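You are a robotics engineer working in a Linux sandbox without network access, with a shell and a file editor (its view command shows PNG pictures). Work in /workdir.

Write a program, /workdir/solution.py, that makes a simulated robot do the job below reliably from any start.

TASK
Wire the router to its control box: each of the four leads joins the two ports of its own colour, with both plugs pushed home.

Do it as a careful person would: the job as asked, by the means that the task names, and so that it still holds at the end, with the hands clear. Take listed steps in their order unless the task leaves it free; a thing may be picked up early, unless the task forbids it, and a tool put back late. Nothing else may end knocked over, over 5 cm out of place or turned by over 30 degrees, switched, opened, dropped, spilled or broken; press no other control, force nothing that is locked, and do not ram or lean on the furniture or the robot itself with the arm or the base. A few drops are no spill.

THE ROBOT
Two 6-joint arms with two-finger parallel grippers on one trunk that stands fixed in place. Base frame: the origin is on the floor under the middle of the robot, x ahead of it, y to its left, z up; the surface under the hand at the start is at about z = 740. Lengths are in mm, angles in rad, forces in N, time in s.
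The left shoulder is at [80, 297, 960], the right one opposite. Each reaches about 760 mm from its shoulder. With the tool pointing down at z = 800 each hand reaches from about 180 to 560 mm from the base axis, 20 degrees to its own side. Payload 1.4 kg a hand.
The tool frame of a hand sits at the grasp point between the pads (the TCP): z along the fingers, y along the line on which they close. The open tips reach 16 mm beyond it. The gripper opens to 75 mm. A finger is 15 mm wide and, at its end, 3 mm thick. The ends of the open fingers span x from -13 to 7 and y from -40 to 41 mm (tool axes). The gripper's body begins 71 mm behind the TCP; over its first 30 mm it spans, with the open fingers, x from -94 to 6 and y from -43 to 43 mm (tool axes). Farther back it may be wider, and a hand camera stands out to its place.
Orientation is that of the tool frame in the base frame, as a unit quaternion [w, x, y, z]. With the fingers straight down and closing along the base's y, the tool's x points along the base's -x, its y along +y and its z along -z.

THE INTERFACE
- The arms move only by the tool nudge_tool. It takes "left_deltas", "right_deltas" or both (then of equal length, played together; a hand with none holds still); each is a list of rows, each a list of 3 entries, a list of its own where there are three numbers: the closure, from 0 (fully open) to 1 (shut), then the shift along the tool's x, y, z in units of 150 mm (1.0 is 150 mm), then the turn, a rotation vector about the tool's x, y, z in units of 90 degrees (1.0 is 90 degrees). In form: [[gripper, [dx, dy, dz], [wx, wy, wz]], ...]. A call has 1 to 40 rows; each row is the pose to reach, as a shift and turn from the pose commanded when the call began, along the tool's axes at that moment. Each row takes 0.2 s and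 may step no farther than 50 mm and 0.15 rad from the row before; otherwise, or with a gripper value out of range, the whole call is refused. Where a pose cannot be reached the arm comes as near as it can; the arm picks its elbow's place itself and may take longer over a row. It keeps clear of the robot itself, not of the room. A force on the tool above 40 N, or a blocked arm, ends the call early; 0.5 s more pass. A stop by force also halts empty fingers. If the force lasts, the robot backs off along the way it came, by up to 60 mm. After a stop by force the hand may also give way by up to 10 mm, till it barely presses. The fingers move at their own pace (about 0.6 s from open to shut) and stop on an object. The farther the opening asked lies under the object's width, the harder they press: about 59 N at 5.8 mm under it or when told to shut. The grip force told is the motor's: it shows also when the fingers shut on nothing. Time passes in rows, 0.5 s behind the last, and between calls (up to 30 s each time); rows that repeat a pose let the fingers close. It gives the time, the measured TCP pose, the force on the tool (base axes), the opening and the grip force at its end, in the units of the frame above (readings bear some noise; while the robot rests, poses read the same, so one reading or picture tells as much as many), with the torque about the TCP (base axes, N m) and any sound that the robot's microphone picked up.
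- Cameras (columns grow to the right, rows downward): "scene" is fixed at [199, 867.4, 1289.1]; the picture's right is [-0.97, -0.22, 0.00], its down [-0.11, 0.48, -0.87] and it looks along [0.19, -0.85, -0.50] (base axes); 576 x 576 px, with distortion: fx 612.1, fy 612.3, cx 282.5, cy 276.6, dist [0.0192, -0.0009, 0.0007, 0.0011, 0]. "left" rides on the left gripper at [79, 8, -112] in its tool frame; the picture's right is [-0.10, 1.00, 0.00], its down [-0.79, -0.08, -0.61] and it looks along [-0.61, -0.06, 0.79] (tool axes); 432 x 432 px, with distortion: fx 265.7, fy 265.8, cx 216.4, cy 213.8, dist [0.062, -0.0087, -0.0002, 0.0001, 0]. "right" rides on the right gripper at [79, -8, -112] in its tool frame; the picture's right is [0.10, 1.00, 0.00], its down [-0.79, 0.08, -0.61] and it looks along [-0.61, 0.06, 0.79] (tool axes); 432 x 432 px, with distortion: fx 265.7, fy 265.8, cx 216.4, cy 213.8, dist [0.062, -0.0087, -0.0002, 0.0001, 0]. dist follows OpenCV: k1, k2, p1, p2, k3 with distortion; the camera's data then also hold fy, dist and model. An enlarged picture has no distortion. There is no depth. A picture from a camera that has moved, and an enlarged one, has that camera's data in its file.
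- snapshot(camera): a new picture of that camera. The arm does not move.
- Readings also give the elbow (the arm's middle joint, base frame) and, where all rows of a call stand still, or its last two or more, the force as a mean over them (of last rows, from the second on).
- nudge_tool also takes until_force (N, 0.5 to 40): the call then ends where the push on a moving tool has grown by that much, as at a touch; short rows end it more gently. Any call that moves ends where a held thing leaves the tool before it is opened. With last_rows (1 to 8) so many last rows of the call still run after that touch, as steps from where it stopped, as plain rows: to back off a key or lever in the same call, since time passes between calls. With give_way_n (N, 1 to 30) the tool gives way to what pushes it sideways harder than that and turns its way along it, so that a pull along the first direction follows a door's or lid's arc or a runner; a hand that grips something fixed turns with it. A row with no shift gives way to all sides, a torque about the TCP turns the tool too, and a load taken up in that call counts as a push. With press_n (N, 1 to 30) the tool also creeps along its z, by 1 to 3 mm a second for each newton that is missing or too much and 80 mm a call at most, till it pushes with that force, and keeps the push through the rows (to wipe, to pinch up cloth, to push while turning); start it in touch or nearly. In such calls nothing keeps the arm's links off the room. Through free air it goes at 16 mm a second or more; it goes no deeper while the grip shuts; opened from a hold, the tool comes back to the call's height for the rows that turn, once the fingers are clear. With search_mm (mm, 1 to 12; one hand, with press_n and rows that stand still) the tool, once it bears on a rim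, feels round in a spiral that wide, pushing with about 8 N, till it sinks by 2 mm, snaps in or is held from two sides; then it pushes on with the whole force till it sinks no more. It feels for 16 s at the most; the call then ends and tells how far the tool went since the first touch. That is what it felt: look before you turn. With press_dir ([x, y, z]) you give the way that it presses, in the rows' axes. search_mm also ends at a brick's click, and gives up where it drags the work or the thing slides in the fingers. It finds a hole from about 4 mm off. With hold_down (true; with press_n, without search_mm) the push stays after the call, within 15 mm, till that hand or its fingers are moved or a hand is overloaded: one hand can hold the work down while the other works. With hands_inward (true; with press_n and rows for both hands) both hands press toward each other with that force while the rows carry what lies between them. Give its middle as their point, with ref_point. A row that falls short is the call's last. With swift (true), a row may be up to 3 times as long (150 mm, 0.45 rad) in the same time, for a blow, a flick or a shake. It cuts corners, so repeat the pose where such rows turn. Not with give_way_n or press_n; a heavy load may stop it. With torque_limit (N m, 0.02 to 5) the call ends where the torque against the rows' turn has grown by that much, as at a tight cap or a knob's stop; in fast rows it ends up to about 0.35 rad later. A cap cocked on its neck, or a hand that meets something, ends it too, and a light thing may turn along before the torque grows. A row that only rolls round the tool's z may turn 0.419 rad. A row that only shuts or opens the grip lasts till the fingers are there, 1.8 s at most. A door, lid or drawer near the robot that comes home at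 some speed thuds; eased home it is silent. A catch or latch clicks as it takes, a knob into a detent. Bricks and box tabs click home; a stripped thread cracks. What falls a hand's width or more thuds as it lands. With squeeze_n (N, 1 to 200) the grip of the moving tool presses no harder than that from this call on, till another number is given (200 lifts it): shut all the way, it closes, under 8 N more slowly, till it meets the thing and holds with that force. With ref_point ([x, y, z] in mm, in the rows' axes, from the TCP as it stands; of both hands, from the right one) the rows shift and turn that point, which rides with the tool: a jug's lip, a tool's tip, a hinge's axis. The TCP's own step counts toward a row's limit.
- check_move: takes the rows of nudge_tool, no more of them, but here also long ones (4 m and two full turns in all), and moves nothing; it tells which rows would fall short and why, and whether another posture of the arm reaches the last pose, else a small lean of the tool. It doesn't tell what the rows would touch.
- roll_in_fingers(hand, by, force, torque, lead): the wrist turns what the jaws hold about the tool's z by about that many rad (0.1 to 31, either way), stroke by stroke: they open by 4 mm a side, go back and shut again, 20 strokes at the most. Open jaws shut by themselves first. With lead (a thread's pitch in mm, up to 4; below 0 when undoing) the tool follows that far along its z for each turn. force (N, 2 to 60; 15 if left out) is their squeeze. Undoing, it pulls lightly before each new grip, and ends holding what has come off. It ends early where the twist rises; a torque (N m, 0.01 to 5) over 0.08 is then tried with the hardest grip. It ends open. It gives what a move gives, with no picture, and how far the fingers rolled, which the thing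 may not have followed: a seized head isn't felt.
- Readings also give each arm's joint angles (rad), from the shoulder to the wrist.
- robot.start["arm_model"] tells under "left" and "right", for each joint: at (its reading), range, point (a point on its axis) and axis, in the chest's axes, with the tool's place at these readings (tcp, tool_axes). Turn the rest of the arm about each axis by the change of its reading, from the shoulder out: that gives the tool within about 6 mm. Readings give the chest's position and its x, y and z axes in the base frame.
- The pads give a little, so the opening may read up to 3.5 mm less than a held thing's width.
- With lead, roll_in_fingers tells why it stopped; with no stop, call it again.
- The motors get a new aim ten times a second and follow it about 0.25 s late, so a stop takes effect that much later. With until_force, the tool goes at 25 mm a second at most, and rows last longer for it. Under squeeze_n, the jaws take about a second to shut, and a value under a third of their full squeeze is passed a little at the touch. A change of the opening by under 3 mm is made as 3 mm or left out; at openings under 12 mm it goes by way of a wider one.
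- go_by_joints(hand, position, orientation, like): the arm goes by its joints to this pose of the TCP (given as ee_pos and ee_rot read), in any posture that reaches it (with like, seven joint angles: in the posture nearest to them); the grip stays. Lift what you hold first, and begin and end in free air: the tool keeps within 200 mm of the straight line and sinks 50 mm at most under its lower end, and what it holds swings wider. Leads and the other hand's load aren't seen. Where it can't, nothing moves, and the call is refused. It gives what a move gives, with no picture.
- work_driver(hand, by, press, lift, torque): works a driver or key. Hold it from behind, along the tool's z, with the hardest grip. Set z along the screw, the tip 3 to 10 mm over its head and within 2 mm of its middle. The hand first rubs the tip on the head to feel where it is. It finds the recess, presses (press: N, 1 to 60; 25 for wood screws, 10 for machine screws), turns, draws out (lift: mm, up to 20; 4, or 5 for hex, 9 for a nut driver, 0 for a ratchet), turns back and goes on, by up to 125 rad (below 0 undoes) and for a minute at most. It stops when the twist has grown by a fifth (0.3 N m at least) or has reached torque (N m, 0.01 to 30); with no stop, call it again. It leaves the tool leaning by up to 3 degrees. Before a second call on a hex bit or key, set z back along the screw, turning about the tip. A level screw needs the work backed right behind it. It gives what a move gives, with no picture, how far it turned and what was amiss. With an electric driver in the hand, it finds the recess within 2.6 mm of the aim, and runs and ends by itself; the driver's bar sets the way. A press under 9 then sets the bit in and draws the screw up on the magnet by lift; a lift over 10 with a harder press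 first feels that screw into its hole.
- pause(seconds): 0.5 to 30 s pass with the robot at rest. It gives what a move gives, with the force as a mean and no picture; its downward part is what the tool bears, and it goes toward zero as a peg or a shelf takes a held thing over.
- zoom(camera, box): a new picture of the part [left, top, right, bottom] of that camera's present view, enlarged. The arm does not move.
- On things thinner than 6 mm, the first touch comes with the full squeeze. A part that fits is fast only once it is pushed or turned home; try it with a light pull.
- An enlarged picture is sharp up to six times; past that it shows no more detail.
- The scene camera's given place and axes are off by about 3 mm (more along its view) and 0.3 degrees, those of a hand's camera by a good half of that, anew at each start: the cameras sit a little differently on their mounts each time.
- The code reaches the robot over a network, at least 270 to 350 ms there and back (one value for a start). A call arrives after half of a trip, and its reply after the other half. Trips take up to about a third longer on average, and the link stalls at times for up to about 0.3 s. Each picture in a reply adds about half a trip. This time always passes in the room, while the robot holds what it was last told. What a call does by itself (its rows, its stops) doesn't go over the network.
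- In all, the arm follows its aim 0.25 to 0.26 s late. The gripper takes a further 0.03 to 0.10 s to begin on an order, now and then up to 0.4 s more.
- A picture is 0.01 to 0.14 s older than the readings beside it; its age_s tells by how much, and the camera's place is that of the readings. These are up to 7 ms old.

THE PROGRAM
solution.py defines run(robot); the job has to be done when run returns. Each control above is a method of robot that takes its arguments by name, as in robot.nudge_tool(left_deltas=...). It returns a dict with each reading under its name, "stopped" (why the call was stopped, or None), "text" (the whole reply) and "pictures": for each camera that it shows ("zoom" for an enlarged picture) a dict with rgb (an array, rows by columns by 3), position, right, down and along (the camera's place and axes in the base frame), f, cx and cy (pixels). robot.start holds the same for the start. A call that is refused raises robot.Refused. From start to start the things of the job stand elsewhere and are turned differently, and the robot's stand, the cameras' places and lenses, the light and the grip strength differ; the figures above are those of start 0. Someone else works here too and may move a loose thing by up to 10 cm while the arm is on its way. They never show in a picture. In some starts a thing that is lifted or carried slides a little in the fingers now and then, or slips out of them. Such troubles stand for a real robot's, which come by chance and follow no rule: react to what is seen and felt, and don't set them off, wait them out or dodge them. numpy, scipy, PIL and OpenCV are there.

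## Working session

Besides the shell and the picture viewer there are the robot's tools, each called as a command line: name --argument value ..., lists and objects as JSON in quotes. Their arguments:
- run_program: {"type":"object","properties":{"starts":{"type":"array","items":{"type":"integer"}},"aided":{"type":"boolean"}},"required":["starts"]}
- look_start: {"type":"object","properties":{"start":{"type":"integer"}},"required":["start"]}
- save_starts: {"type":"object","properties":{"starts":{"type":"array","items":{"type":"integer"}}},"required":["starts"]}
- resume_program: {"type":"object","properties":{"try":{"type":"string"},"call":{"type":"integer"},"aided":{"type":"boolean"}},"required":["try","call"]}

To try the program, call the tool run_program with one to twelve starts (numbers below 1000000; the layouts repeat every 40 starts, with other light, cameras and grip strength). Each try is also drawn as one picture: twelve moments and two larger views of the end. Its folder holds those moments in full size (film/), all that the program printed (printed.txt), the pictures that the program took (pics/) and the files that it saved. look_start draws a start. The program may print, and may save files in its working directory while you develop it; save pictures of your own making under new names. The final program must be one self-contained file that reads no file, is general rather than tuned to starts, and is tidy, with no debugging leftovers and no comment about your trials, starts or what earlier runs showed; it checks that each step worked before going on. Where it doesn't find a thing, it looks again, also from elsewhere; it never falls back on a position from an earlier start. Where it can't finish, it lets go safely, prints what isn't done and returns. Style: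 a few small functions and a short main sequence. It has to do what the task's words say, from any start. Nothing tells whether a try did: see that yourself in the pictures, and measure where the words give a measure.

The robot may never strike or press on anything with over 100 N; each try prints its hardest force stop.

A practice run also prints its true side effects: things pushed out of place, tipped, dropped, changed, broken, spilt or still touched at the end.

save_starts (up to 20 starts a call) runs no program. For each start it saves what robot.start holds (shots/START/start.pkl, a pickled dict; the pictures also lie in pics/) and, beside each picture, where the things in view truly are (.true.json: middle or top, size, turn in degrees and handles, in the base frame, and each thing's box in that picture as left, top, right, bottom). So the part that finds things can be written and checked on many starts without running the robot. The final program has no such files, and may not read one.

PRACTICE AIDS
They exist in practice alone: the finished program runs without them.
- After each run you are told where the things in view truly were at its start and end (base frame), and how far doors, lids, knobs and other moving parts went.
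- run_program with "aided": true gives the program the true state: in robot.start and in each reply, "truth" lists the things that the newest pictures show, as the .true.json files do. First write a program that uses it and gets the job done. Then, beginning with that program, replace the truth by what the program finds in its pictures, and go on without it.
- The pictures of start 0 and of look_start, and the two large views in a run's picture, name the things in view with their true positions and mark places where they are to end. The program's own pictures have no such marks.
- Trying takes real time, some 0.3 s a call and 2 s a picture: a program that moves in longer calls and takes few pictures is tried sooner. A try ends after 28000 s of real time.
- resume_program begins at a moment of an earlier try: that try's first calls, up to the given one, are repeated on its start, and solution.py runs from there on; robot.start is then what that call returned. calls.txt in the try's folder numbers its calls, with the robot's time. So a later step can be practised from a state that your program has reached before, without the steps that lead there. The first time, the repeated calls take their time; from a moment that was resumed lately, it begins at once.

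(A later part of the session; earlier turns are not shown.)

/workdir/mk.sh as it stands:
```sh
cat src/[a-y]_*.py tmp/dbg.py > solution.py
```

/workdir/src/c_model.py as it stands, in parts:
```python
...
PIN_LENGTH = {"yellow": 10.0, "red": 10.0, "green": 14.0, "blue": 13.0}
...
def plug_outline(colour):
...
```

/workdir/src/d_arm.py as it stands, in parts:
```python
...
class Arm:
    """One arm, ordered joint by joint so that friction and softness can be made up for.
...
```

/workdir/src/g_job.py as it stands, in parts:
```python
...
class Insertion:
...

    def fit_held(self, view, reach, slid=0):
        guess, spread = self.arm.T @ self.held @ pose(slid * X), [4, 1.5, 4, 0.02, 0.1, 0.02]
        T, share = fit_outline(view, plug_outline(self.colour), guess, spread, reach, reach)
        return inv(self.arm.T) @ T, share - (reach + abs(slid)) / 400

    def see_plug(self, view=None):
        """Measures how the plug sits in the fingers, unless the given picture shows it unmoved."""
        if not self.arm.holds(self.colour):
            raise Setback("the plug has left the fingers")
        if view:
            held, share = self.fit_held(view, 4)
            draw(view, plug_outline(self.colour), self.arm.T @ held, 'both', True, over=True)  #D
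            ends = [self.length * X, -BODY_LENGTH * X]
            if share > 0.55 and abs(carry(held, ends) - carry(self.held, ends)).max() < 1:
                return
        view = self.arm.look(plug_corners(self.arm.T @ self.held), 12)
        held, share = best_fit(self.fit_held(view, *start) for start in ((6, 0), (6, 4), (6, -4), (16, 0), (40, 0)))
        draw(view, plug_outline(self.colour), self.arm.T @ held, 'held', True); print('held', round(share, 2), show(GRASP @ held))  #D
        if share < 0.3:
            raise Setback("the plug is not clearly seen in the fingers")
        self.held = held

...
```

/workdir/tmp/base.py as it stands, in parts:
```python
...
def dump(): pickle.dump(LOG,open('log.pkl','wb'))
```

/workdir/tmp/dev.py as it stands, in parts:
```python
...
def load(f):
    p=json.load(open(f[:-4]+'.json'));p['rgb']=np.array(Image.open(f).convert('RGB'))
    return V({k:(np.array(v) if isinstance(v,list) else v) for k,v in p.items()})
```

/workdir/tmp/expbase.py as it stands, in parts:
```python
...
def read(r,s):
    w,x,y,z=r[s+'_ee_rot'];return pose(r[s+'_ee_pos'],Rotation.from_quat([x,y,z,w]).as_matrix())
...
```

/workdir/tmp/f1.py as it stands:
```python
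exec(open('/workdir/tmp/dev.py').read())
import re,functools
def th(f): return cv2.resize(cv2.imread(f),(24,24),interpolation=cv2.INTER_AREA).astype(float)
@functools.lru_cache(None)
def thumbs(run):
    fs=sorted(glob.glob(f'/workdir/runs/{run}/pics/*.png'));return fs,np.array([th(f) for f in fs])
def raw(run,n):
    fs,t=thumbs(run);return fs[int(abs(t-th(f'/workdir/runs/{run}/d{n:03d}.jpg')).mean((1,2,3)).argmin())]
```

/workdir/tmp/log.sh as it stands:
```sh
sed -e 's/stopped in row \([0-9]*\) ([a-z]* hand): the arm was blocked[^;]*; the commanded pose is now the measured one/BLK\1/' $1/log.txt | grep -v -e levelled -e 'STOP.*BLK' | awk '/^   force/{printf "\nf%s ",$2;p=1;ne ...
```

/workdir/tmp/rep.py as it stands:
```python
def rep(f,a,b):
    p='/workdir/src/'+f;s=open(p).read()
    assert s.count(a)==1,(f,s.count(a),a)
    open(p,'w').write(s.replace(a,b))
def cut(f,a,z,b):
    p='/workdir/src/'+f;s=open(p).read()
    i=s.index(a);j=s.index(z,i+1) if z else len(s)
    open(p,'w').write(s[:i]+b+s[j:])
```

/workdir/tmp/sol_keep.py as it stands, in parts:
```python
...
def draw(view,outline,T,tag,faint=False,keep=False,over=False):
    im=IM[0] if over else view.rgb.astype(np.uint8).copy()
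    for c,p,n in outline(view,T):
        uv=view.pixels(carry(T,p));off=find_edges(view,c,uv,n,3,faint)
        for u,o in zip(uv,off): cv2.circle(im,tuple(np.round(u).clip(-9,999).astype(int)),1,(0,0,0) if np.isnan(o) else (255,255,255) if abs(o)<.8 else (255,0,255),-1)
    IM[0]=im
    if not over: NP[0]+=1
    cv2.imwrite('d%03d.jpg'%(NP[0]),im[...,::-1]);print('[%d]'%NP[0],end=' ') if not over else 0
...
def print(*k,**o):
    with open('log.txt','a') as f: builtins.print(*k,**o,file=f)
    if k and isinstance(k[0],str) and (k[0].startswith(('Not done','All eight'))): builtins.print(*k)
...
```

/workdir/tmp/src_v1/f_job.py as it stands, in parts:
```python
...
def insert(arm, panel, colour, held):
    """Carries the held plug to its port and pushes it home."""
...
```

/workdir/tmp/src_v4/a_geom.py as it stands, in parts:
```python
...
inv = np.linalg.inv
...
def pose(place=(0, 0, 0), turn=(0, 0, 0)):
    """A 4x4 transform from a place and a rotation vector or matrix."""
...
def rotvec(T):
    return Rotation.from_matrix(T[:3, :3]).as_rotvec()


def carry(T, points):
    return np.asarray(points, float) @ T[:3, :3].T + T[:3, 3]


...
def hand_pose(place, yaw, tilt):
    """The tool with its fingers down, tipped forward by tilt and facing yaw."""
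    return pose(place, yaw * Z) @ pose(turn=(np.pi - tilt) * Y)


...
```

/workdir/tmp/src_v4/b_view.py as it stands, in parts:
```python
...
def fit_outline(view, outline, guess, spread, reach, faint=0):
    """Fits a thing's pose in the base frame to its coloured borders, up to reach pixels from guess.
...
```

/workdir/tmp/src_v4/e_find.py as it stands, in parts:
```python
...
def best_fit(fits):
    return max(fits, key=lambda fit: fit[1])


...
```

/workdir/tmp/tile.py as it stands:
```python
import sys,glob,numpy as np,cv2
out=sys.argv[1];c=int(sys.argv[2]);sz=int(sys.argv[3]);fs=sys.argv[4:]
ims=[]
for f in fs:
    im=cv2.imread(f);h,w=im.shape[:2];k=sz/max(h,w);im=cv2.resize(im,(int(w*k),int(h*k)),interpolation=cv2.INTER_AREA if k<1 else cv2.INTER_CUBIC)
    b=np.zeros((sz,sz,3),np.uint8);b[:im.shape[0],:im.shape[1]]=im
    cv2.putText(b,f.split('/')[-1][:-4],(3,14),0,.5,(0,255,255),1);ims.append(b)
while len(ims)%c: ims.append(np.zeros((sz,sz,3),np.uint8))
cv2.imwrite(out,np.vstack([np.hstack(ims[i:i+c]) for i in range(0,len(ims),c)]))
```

```bash
cd /workdir && sh tmp/log.sh runs/025_start22 | grep -v SYNC | cut -c1-150
```

```text
[1] yellow 0.72 0.1; red 0.47 -0.0; green 0.58 0.2; blue 0.52 0.2; panel red 0.87 (537.9 -19.9 785.0 | -0.0 0.4 0.1)
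[2] yellow 0.70 -0.2; red 0.71 0.1; green 0.53 0.3; blue 0.83 9.4; panel blue 0.88 (533.4 302.4 785.0 | 0.0 0.8 0.3)
[3] yellow 0.61 -0.4; red 0.57 -0.5; green 0.42 0.3; blue 0.78 9.8; panel blue 0.9 (541.5 301.4 785.0 | -0.0 -0.1 0.1)
===== blue left 7
[4] yellow 0.59 -0.4; red 0.56 -0.3; green 0.42 0.4; blue 0.78 9.4; panel blue 0.9 (541.7 300.4 785.0 | -0.0 -0.1 0.0)
[5] [6] [7] [8] [9] held 0.6 (5.0 0.6 -0.3 | 0.1 -7.6 0.6)
f10 [10] 1306s l tip (8.5 0.1 -0.4 | 0.4 -2.5 0.4) 0.38 F [-20.  -1.   0.] w 17.0  
f19 [11] 1310s l tip (13.4 0.1 -0.1 | 0.6 -1.0 -0.0) 0.40 F [-29.  -2.  -2.] w 17.0  
f25 [12] 1313s l tip (13.4 0.1 -0.1 | 0.7 -0.9 0.1) 0.40 F [ 1. -0. -0.] w 17.0 BLK6 
===== blue right 7
[13] yellow 0.49 -0.3; red 0.45 -0.3; green 0.60 0.4; blue 0.64 -0.1; panel red 0.89 (540.1 -45.5 785.0 | 0.0 0.3 -3.5)
[14] [15] [16] [17] [18] held 0.5 (2.9 0.8 1.7 | 0.4 -1.5 0.7)
f10 [19] 1358s r tip (14.5 0.2 -0.3 | 0.5 -1.1 1.0) 0.49 F [-21.  -7.   2.] w 17.0  
f19 [20] 1361s r tip (14.6 0.2 -0.3 | 0.8 -0.9 0.4) 0.49 F [-32.  -8.   1.] w 17.0  
f25 [21] 1364s r tip (14.6 0.2 -0.3 | 0.8 -0.9 0.4) 0.49 F [-37.  -8.   2.] w 17.0  
===== red left 7
[22] yellow 0.64 -0.0; red 0.56 -0.5; green 0.42 0.4; blue 0.60 0.1; panel blue 0.9 (541.3 300.0 785.0 | 0.0 -0.0 -0.1)
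[23] [24] [25] [26] [27] held 0.53 (7.7 -0.3 3.5 | 0.4 -4.2 -0.6)
f10 [28] [29] held 0.66 (8.9 -0.3 3.1 | -0.0 -4.9 -0.5)
1410s l tip (14.6 -0.2 -1.0 | -0.8 -2.0 -0.1) 0.51 F [-19.  -0.   0.] w 15.0  
f19 [30] 1415s l tip (14.4 -0.3 -1.2 | -0.8 -0.4 -0.0) 0.51 F [-30.  -1.  -1.] w 15.0  
f25 [31] 1418s l tip (14.3 -0.3 -1.3 | -0.9 0.0 -0.1) 0.50 F [-0. -0.  0.] w 15.0 BLK6 
===== red right 7
[32] yellow 0.58 -0.5; red 0.42 -0.3; green 0.64 0.3; blue 0.56 -0.6; panel red 0.9 (540.4 -44.4 785.0 | 0.0 0.5 -3.5)
[33] [34] [35] [36] [37] held 0.62 (0.7 0.2 -0.8 | 0.2 -1.7 -0.9)
f10 [38] [39] held 0.6 (0.7 0.2 -0.8 | 0.3 -1.6 -0.8)
1460s r tip (11.4 -0.1 -0.2 | -0.0 -0.6 -0.8) 0.43 F [-18.  -5.   3.] w 15.0  
f19 [40] [41] held 0.64 (0.6 0.2 -0.8 | 0.2 -1.6 -0.7)
1464s r tip (11.4 -0.1 -0.1 | -0.1 -0.7 -0.2) 0.42 F [-29.  -7.   1.] w 15.0  
f25 [42] [43] held 0.66 (0.7 0.3 -0.8 | 0.2 -1.8 -0.6)
1468s r tip (11.5 -0.0 -0.1 | -0.2 -0.9 -0.1) 0.43 F [-32.  -4.   2.] w 15.0  
===== green left 7
[44] yellow 0.65 0.1; red 0.51 -1.7; green 0.42 0.3; blue 0.59 0.2; panel blue 0.9 (541.3 299.8 785.0 | -0.0 -0.1 -0.1)
[45] [46] [47] [48] [49] held 0.59 (0.3 0.3 0.6 | 0.4 -1.4 -0.2)
f10 [50] [51] held 0.63 (0.3 0.3 0.7 | 0.2 -1.4 -0.3)
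1513s l tip (14.1 0.3 0.1 | -0.3 -1.0 -0.4) 0.42 F [-13.  -0.   2.] w 15.0  
f19 [52] [53] held 0.65 (0.4 0.3 0.6 | 0.2 -1.6 -0.2)
1517s l tip (14.6 0.3 0.2 | -0.6 -1.2 -0.2) 0.43 F [-0. -0.  1.] w 15.0 BLK7 
f25 [54] [55] held 0.62 (0.4 0.3 0.6 | 0.5 -1.5 -0.1)
1524s l tip (14.6 0.3 0.2 | -0.3 -1.0 -0.1) 0.43 F [ 0. -0. -1.] w 15.0 BLK14 
===== green right 7
[56] yellow 0.59 0.2; red 0.46 -0.2; green 0.58 0.4; blue 0.58 -0.4; panel red 0.9 (540.0 -44.9 785.0 | -0.0 0.5 -3.4)
[57] [58] [59] [60] [61] held 0.64 (-0.4 0.1 -1.1 | 0.2 -0.6 -0.8)
f10 [62] [63] held 0.63 (-0.3 0.2 -1.2 | 0.2 -0.8 -0.7)
1570s r tip (14.6 0.2 0.1 | -1.0 -1.2 -0.8) 0.54 F [-16.  -5.   2.] w 15.0  
f19 [64] [65] held 0.65 (-0.2 0.2 -1.2 | 0.1 -0.7 -0.6)
1574s r tip (14.7 0.2 0.1 | -1.4 -1.2 -0.4) 0.52 F [-22.  -3.   3.] w 15.0  
f25 [66] 1578s r tip (14.8 0.2 0.1 | -1.4 -1.2 -0.3) 0.52 F [-32.  -5.   2.] w 15.0  
===== yellow left 7
[67] yellow 0.66 0.0; red 0.45 -1.4; green 0.43 0.1; blue 0.59 0.2; panel blue 0.9 (541.4 299.5 785.0 | 0.0 -0.1 -0.1)
[68] [69] [70] [71] [72] held 0.71 (0.4 0.6 -0.8 | 0.2 -1.0 1.2)
f10 [73] [74] held 0.71 (0.3 0.6 -0.7 | 0.2 -1.0 1.2)
1622s l tip (10.9 0.2 0.1 | -0.1 -1.1 0.5) 0.58 F [-13.  -1.   2.] w 15.0  
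f19 [75] 1627s l tip (10.9 0.2 0.1 | -0.1 -1.1 0.1) 0.57 F [-0. -1.  1.] w 15.0 BLK7 
f25 [76] [77] held 0.76 (0.3 0.5 -0.8 | 0.2 -1.0 0.9)
1632s l tip (10.9 0.2 0.1 | -0.2 -0.9 -0.0) 0.57 F [ 1.  1. -1.] w 15.0 BLK14 
===== yellow right 7
[78] yellow 0.57 -0.2; red 0.45 -0.3; green 0.55 0.2; blue 0.55 -0.4; panel red 0.9 (541.4 -47.6 785.0 | -0.0 0.5 -3.7)
[79] [80] [81] [82] [83] held 0.64 (-1.5 0.1 1.2 | 0.3 0.2 -1.2)
f10 [84] 1677s r tip (10.8 0.2 -0.1 | -0.7 -0.7 -1.2) 0.38 F [-12.  -2.   2.] w 15.0  
f19 [85] 1680s r tip (11.4 0.2 -0.1 | -1.0 -0.7 -0.5) 0.35 F [-25.  -4.   3.] w 15.0  
f25 [86] 1683s r tip (11.3 0.2 -0.1 | -1.1 -0.8 -0.5) 0.35 F [-32.  -4.   3.] w 15.0  
[87] yellow 0.66 0.2; red 0.47 -1.7; green 0.42 -0.2; blue 0.60 0.2; panel blue 0.9 (541.1 299.7 785.0 | 0.0 -0.0 -0.1)
[88] yellow 0.48 -0.3; red 0.46 -0.4; green 0.64 0.2; blue 0.61 -0.5; panel red 0.89 (540.2 -44.5 785.0 | -0.0 0.6 -3.3)
```

```bash
cd /workdir && python3 tmp/tile.py tmp/t.png 4 400 runs/025_start22/d{009,012,022,026,027,029,031,044}.jpg
```

```text
(no output)
```

View /workdir/tmp/t.png

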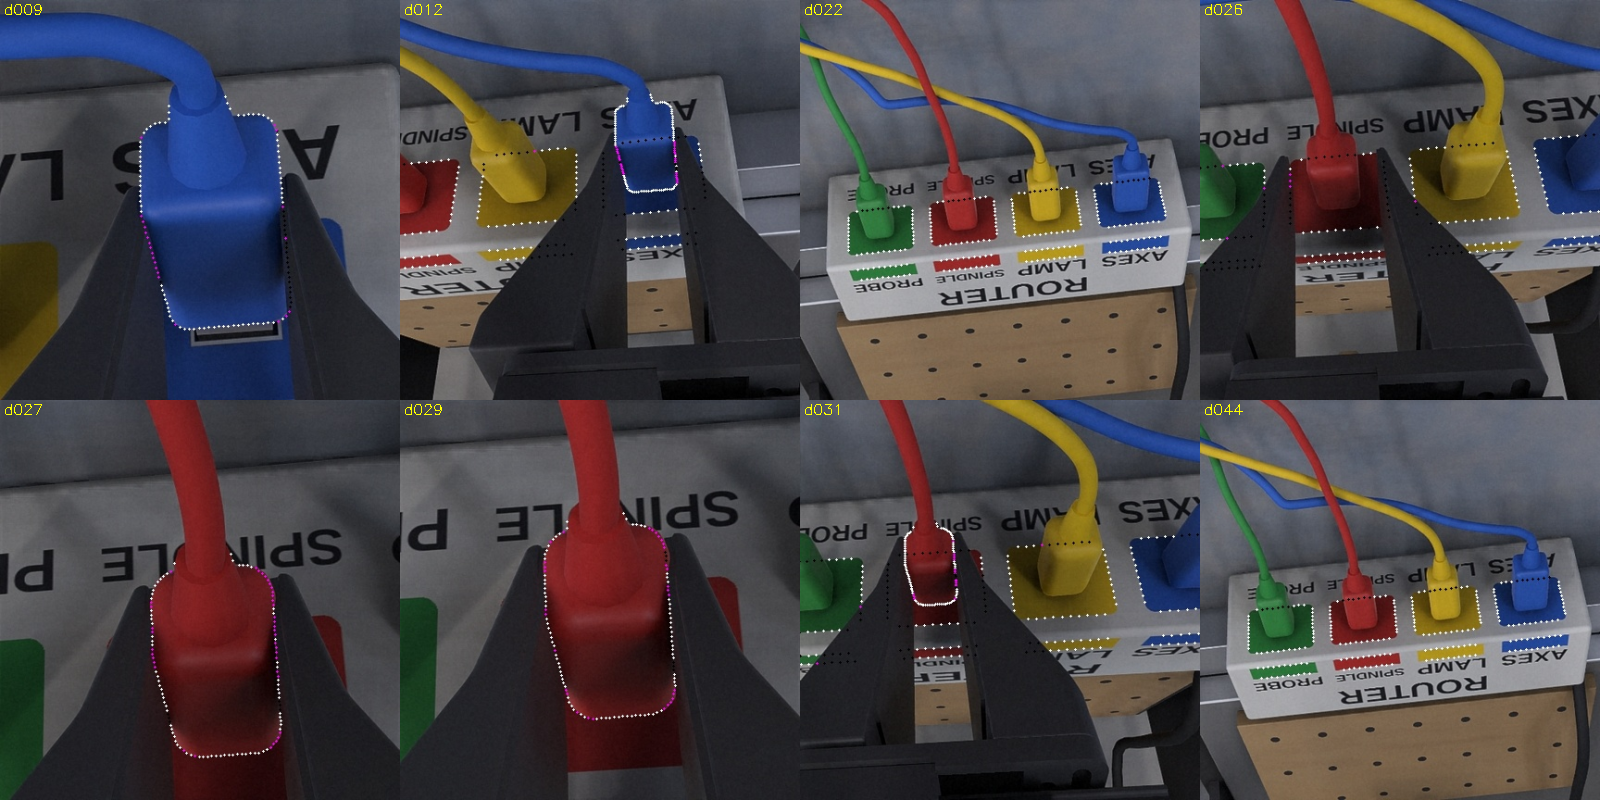

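```bash
cd /workdir && cat > tmp/h6.py <<'EOF'
exec(open('/workdir/tmp/f1.py').read())
rows=[]
for d in sorted(sum([glob.glob('runs/%s_*'%r) for r in ('017','018','020','025')],[])):
    L=open(d+'/log.txt').read().split('\n'); e=None
    for l in L+['===== a b']:
        m=re.match(r'===== (\w+) (\w+)',l)
        if m:
            if e and 'tip' in e and e['f']>=19: rows.append(e)
            e=dict(d=d[5:],c=m.group(1),held=[],f=0,g=-24 if '025' in d else -23)
        if not e: continue
        m=re.match(r'   force (\d+)',l)
        if m: e['f']=int(m.group(1))
        m=re.search(r'\[(\d+)\] held (\S+) \((\S+) (\S+) (\S+) \| (\S+) (\S+) (\S+)\)',l)
        if m: e['held'].append(tuple(map(float,m.groups())))
        m=re.search(r's ([lr]) tip \((\S+) (\S+) (\S+) \| (\S+) (\S+) (\S+)\).* w (\S+)',l)
        if m and e['f']: e['side']={'l':'left','r':'right'}[m.group(1)]; e['tip']=tuple(map(float,m.groups()[1:7])); e['w']=float(m.group(8))
for e in rows: e['file']=raw(e['d'],int(e['held'][-1][0])); e['file0']=raw(e['d'],int(e['held'][0][0]))
pickle.dump(rows,open('tmp/held.pkl','wb')); print(len(rows))
EOF
time python3 tmp/h6.py; nproc
cat > tmp/h7.py <<'EOF'
import os; os.environ['OMP_NUM_THREADS']='1'; os.environ['OPENBLAS_NUM_THREADS']='1'
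exec(open('/workdir/tmp/dev.py').read())
from multiprocessing import Pool
rows=pickle.load(open('tmp/held.pkl','rb'))
class R: pass
@functools.lru_cache(None)
def cam(k,side):
    r=R(); r.start=pickle.load(open('shots/%s/start.pkl'%k,'rb')); return Arm(r,side).camera
def P(v): return pose(v[:3],Rotation.from_euler('xyz',v[3:],degrees=True).as_matrix())
def one(a):
    e,mode,back,extra=a
    c=e['c']; v=load(e['file']); v.T=cam(e['d'].split('start')[1],e['side']); G=hand_pose((e['g'],0,12.5),0,np.radians(32))
    def outline(view,T):
        parts=plug_outline(c)(view,T)
        if mode=='old': return parts
        (_,p,n),sl=parts
        t=carry(T,p); cov=t[:,0]<back; near=np.sign(v.T[1,3])
        if mode=='near': cov&=(p[:,1]*near>0)
        if mode=='nearfar': cov&=(p[:,1]*near>0)|(t[:,0]>-11)
        if mode=='drop':
            keep=~(cov&(abs(p[:,1])>e['w']/2-.3)); return [(c,p[keep],n[keep]),sl]
        if mode=='dropnear':
            keep=~(cov&(p[:,1]*near>e['w']/2-.3)); return [(c,p[keep],n[keep]),sl]
        p[cov,1]=np.clip(p[cov,1],-e['w']/2-extra,e['w']/2+extra)
        return [(c,p,n),sl]
    fits=[]
    for reach,x in ((6,0),(6,4),(6,-4),(16,0),(40,0)):
        T,s=fit_outline(v,outline,inv(G)@pose(x*X),[4,1.5,4,.02,.1,.02],reach,reach); fits.append((T,s-(reach+abs(x))/400))
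    T,s=best_fit(fits)
    old=inv(G)@P(np.array(e['held'][-1][2:])); L=pose(PIN_LENGTH[c]*X)
    tip=P(np.array(e['tip']))@inv(old@L)@T@L
    return [tip[0,3]-PIN_LENGTH[c],tip[1,3]*np.sign(v.T[1,3]),tip[2,3],s]
with Pool(os.cpu_count()) as pool:
    for cfg in eval(sys.argv[1]):
        r=np.array(pool.map(one,[(e,*cfg) for e in rows]))
        print(cfg,*['%s %s'%(n,np.percentile(r[:,i],[0,2,10,50,90,98,100]).round(1 if i<3 else 2)) for i,n in enumerate('xyzs')],'sd',r.std(0),sep='\n   ',flush=True)
EOF
time python3 tmp/h7.py "[('old',0,0),('both',3,0),('near',3,0),('nearfar',3,0),('drop',3,0),('dropnear',3,0)]"
```

```text
232
2
('old', 0, 0)
   x [-4.  -0.5 -0.1  0.5  1.1  1.6  5.1]
   y [-1.3 -0.8 -0.2  0.1  0.4  0.5  0.6]
   z [-3.1 -0.8 -0.2  0.   0.3  1.7  4.3]
   s [0.14 0.46 0.53 0.65 0.73 0.76 0.78]
   sd
   [0.7  0.28 0.56 0.08]
('both', 3, 0)
   x [-4.5 -0.8 -0.3  0.3  0.9  1.3  1.9]
   y [-0.8 -0.5 -0.3  0.   0.3  0.4  0.5]
   z [-2.  -0.4 -0.2  0.1  0.3  2.3  4.5]
   s [0.2  0.48 0.54 0.66 0.72 0.76 0.78]
   sd
   [0.58 0.24 0.57 0.08]
('near', 3, 0)
   x [-3.5 -0.6 -0.1  0.6  1.2  1.6  2. ]
   y [-0.6 -0.4 -0.2  0.1  0.4  0.5  1. ]
   z [-2.  -0.4 -0.2  0.   0.3  2.2  4.2]
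   s [0.18 0.5  0.58 0.69 0.77 0.81 0.85]
   sd
   [0.56 0.23 0.55 0.08]
('nearfar', 3, 0)
   x [-1.9 -0.7 -0.3  0.4  1.   1.5  2.7]
   y [-0.7 -0.5 -0.2  0.   0.3  0.4  0.6]
   z [-2.  -0.3 -0.2  0.1  0.3  2.3  3.9]
   s [0.2  0.49 0.55 0.66 0.73 0.78 0.81]
   sd
   [0.55 0.23 0.53 0.08]
('drop', 3, 0)
   x [-5.7 -0.6 -0.1  0.5  1.   1.3  2. ]
   y [-0.8 -0.3 -0.1  0.2  0.4  0.5  0.8]
   z [-2.2 -0.5 -0.2  0.1  0.3  2.2  3.8]
   s [0.29 0.59 0.69 0.81 0.91 0.95 0.96]
   sd
   [0.6  0.22 0.53 0.09]
('dropnear', 3, 0)
   x [-6.1 -0.5 -0.1  0.5  1.   1.2  1.8]
   y [-0.6 -0.3 -0.1  0.2  0.5  0.6  0.8]
   z [-2.3 -0.6 -0.2  0.1  0.3  2.1  3.9]
   s [0.27 0.52 0.63 0.75 0.84 0.89 0.92]
   sd
   [0.6  0.23 0.51 0.09]
real	1m1.067s
user	0m50.690s
sys	0m8.168s

real	5m1.202s
user	9m28.084s
sys	0m9.746s
```

```bash
cd /workdir && python3 - <<'EOF'
s=open('tmp/h7.py').read()
s=s.replace("    return [tip[0,3]-PIN_LENGTH[c],tip[1,3]*np.sign(v.T[1,3]),tip[2,3],s]","""    if abs(tip[2,3])>0.8 or abs(tip[0,3]-PIN_LENGTH[c]-.5)>1.4:
        print(e['d'],c,e['side'],e['held'][-1],np.r_[(G@T)[:3,3],rotvec(G@T)*57.3].round(1),round(s,2),tip[:3,3].round(1),e['file'][-14:],flush=True)
        Image.fromarray(draw(v,outline,T,1,faint=True)).save('tmp/o_%s_%d.png'%(e['d'],e['held'][-1][0]))
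    return [tip[0,3]-PIN_LENGTH[c],tip[1,3]*np.sign(v.T[1,3]),tip[2,3],s]""")
open('tmp/h7.py','w').write(s)
EOF
python3 tmp/h7.py "[('near',3,0)]"; python3 tmp/tile.py tmp/t.png 4 400 tmp/o_*.png; rm tmp/o_*
```

```text
018_start12 green left (116.0, 0.63, 3.0, 1.9, 1.0, -0.2, 1.4, 0.3) [ 2.2  1.9 -0.3  0.5  5.2  0. ] 0.56 [13.1  0.2 -2. ] s/330_zoom.png
018_start12 red left (124.0, 0.77, -0.3, 1.9, 0.8, 0.2, -0.2, 0.9) [-0.3  1.9  2.4  0.1 -3.8  0.9] 0.55 [11.2  0.2  2.1] s/358_zoom.png
018_start13 yellow left (156.0, 0.68, 0.1, 0.3, 0.8, 0.3, -1.0, 0.5) [-0.4  0.  -0.6  0.3  2.8 -0.1] 0.64 [ 9.4  0.  -1.5] s/443_zoom.png
018_start21 blue right (36.0, 0.53, 1.6, 0.8, 1.6, -1.0, 1.9, -0.3) [ 0.8  0.9  2.7 -0.8  0.6  0.1] 0.52 [12.6  0.4  1.4] s/128_zoom.png
018_start24 red left (130.0, 0.57, 5.3, -2.3, 1.5, 1.9, 3.5, 0.6) [ 1.6 -2.8  4.   0.5 -8.  -1. ] 0.18 [ 6.5 -0.5  4.2] s/375_zoom.png
018_start26 blue right (42.0, 0.67, -0.4, 1.3, -1.5, -0.2, 0.6, 0.4) [-0.6  1.3  0.7 -0.2 -4.1  0.2] 0.65 [12.9 -0.   3.1] s/158_zoom.png
018_start9 yellow right (141.0, 0.61, 2.5, 0.1, 0.1, -0.5, 2.1, -0.5) [ 4.1  0.3 -0.5  0.2  1.  -0.1] 0.59 [12.   0.2 -0.3] s/439_zoom.png
020_start11 blue left (13.0, 0.63, -2.1, -1.9, 1.2, 0.2, 1.1, 0.5) [-2.  -1.9  2.9  0.4 -2.9  0.6] 0.5 [13.3  0.   2.1] s/059_zoom.png
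020_start16 blue right (32.0, 0.58, -3.2, -1.4, 0.8, 0.4, 1.3, 0.3) [-3.3 -1.7  2.2  0.4 -1.6 -0.3] 0.62 [12.4  0.1  2.3] s/117_zoom.png
020_start23 blue left (23.0, 0.74, -4.5, 0.8, -0.8, 0.2, 0.4, 0.7) [-5.1  0.6  1.7 -0.3 -4.3  0.1] 0.67 [12.3 -0.2  2.9] s/113_zoom.png
020_start6 blue left (20.0, 0.74, -0.9, -3.1, 0.5, -0.1, 0.1, 0.3) [-0.9 -2.5  2.4 -0.2 -4.2  1.6] 0.53 [13.9  1.   2.3] s/073_zoom.png
('near', 3, 0)
   x [-3.5 -0.6 -0.1  0.6  1.2  1.6  2. ]
   y [-0.6 -0.4 -0.2  0.1  0.4  0.5  1. ]
   z [-2.  -0.4 -0.2  0.   0.3  2.2  4.2]
   s [0.18 0.5  0.58 0.69 0.77 0.81 0.85]
   sd
   [0.56 0.23 0.55 0.08]
```

View /workdir/tmp/t.png

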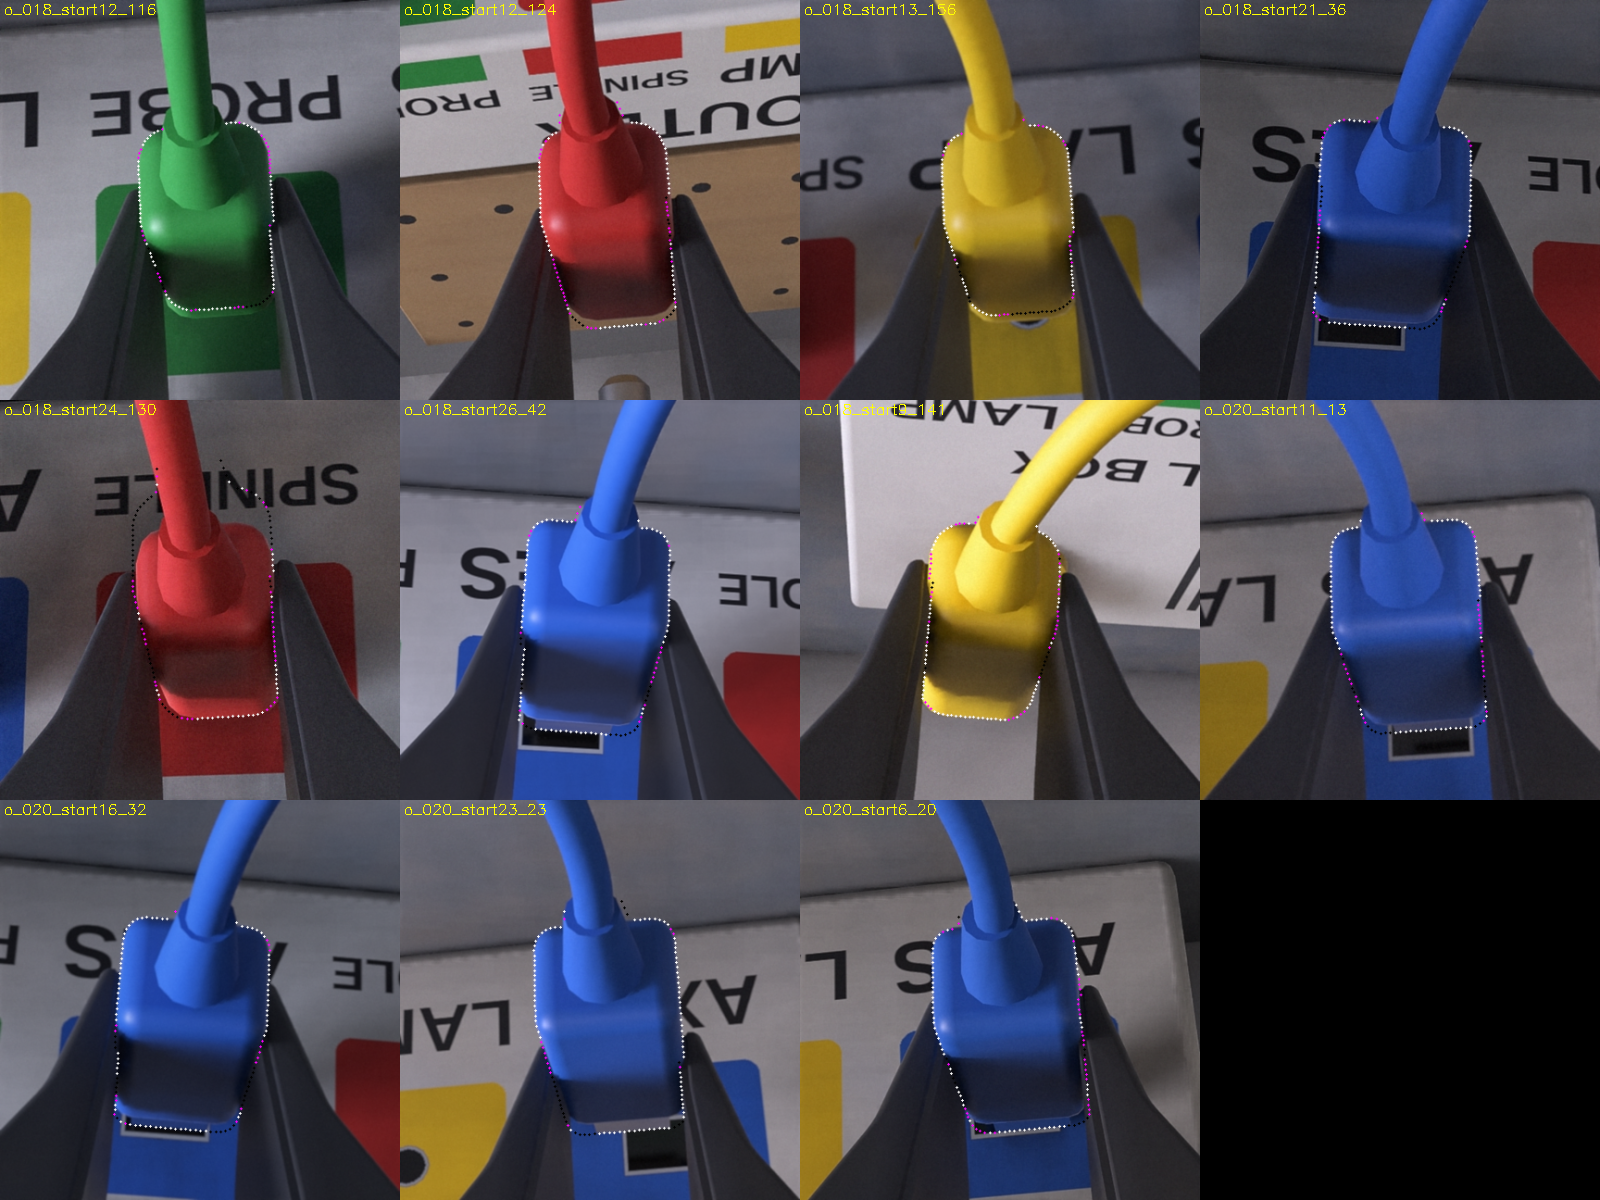

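```bash
cd /workdir && python3 - <<'EOF'
import sys; sys.path.insert(0,'tmp')
from rep import *
rep('g_job.py','''    def fit_held(self, view, reach, slid=0):
''','''    def outline(self, view, T):
        """The held plug's outline. The pad on the camera's side hides a little of it."""
        parts, half = plug_outline(self.colour)(view, T), self.arm.width / 2
        body = parts[0][1]
        covered = (carry(inv(self.arm.T) @ T, body)[:, 0] < 3) & (body[:, 1] * self.arm.camera[1, 3] > 0)
        body[covered, 1] = body[covered, 1].clip(-half, half)
        return parts

    def fit_held(self, view, reach, slid=0):
''')
rep('g_job.py','fit_outline(view, plug_outline(self.colour), guess,','fit_outline(view, self.outline, guess,')
rep('g_job.py',"draw(view, plug_outline(self.colour), self.arm.T @ held, 'both'","draw(view, self.outline, self.arm.T @ held, 'both'")
rep('g_job.py',"draw(view, plug_outline(self.colour), self.arm.T @ held, 'held'","draw(view, self.outline, self.arm.T @ held, 'held'")
EOF
sh mk.sh; python3 -c "import solution"
```

```text
(no output)
```

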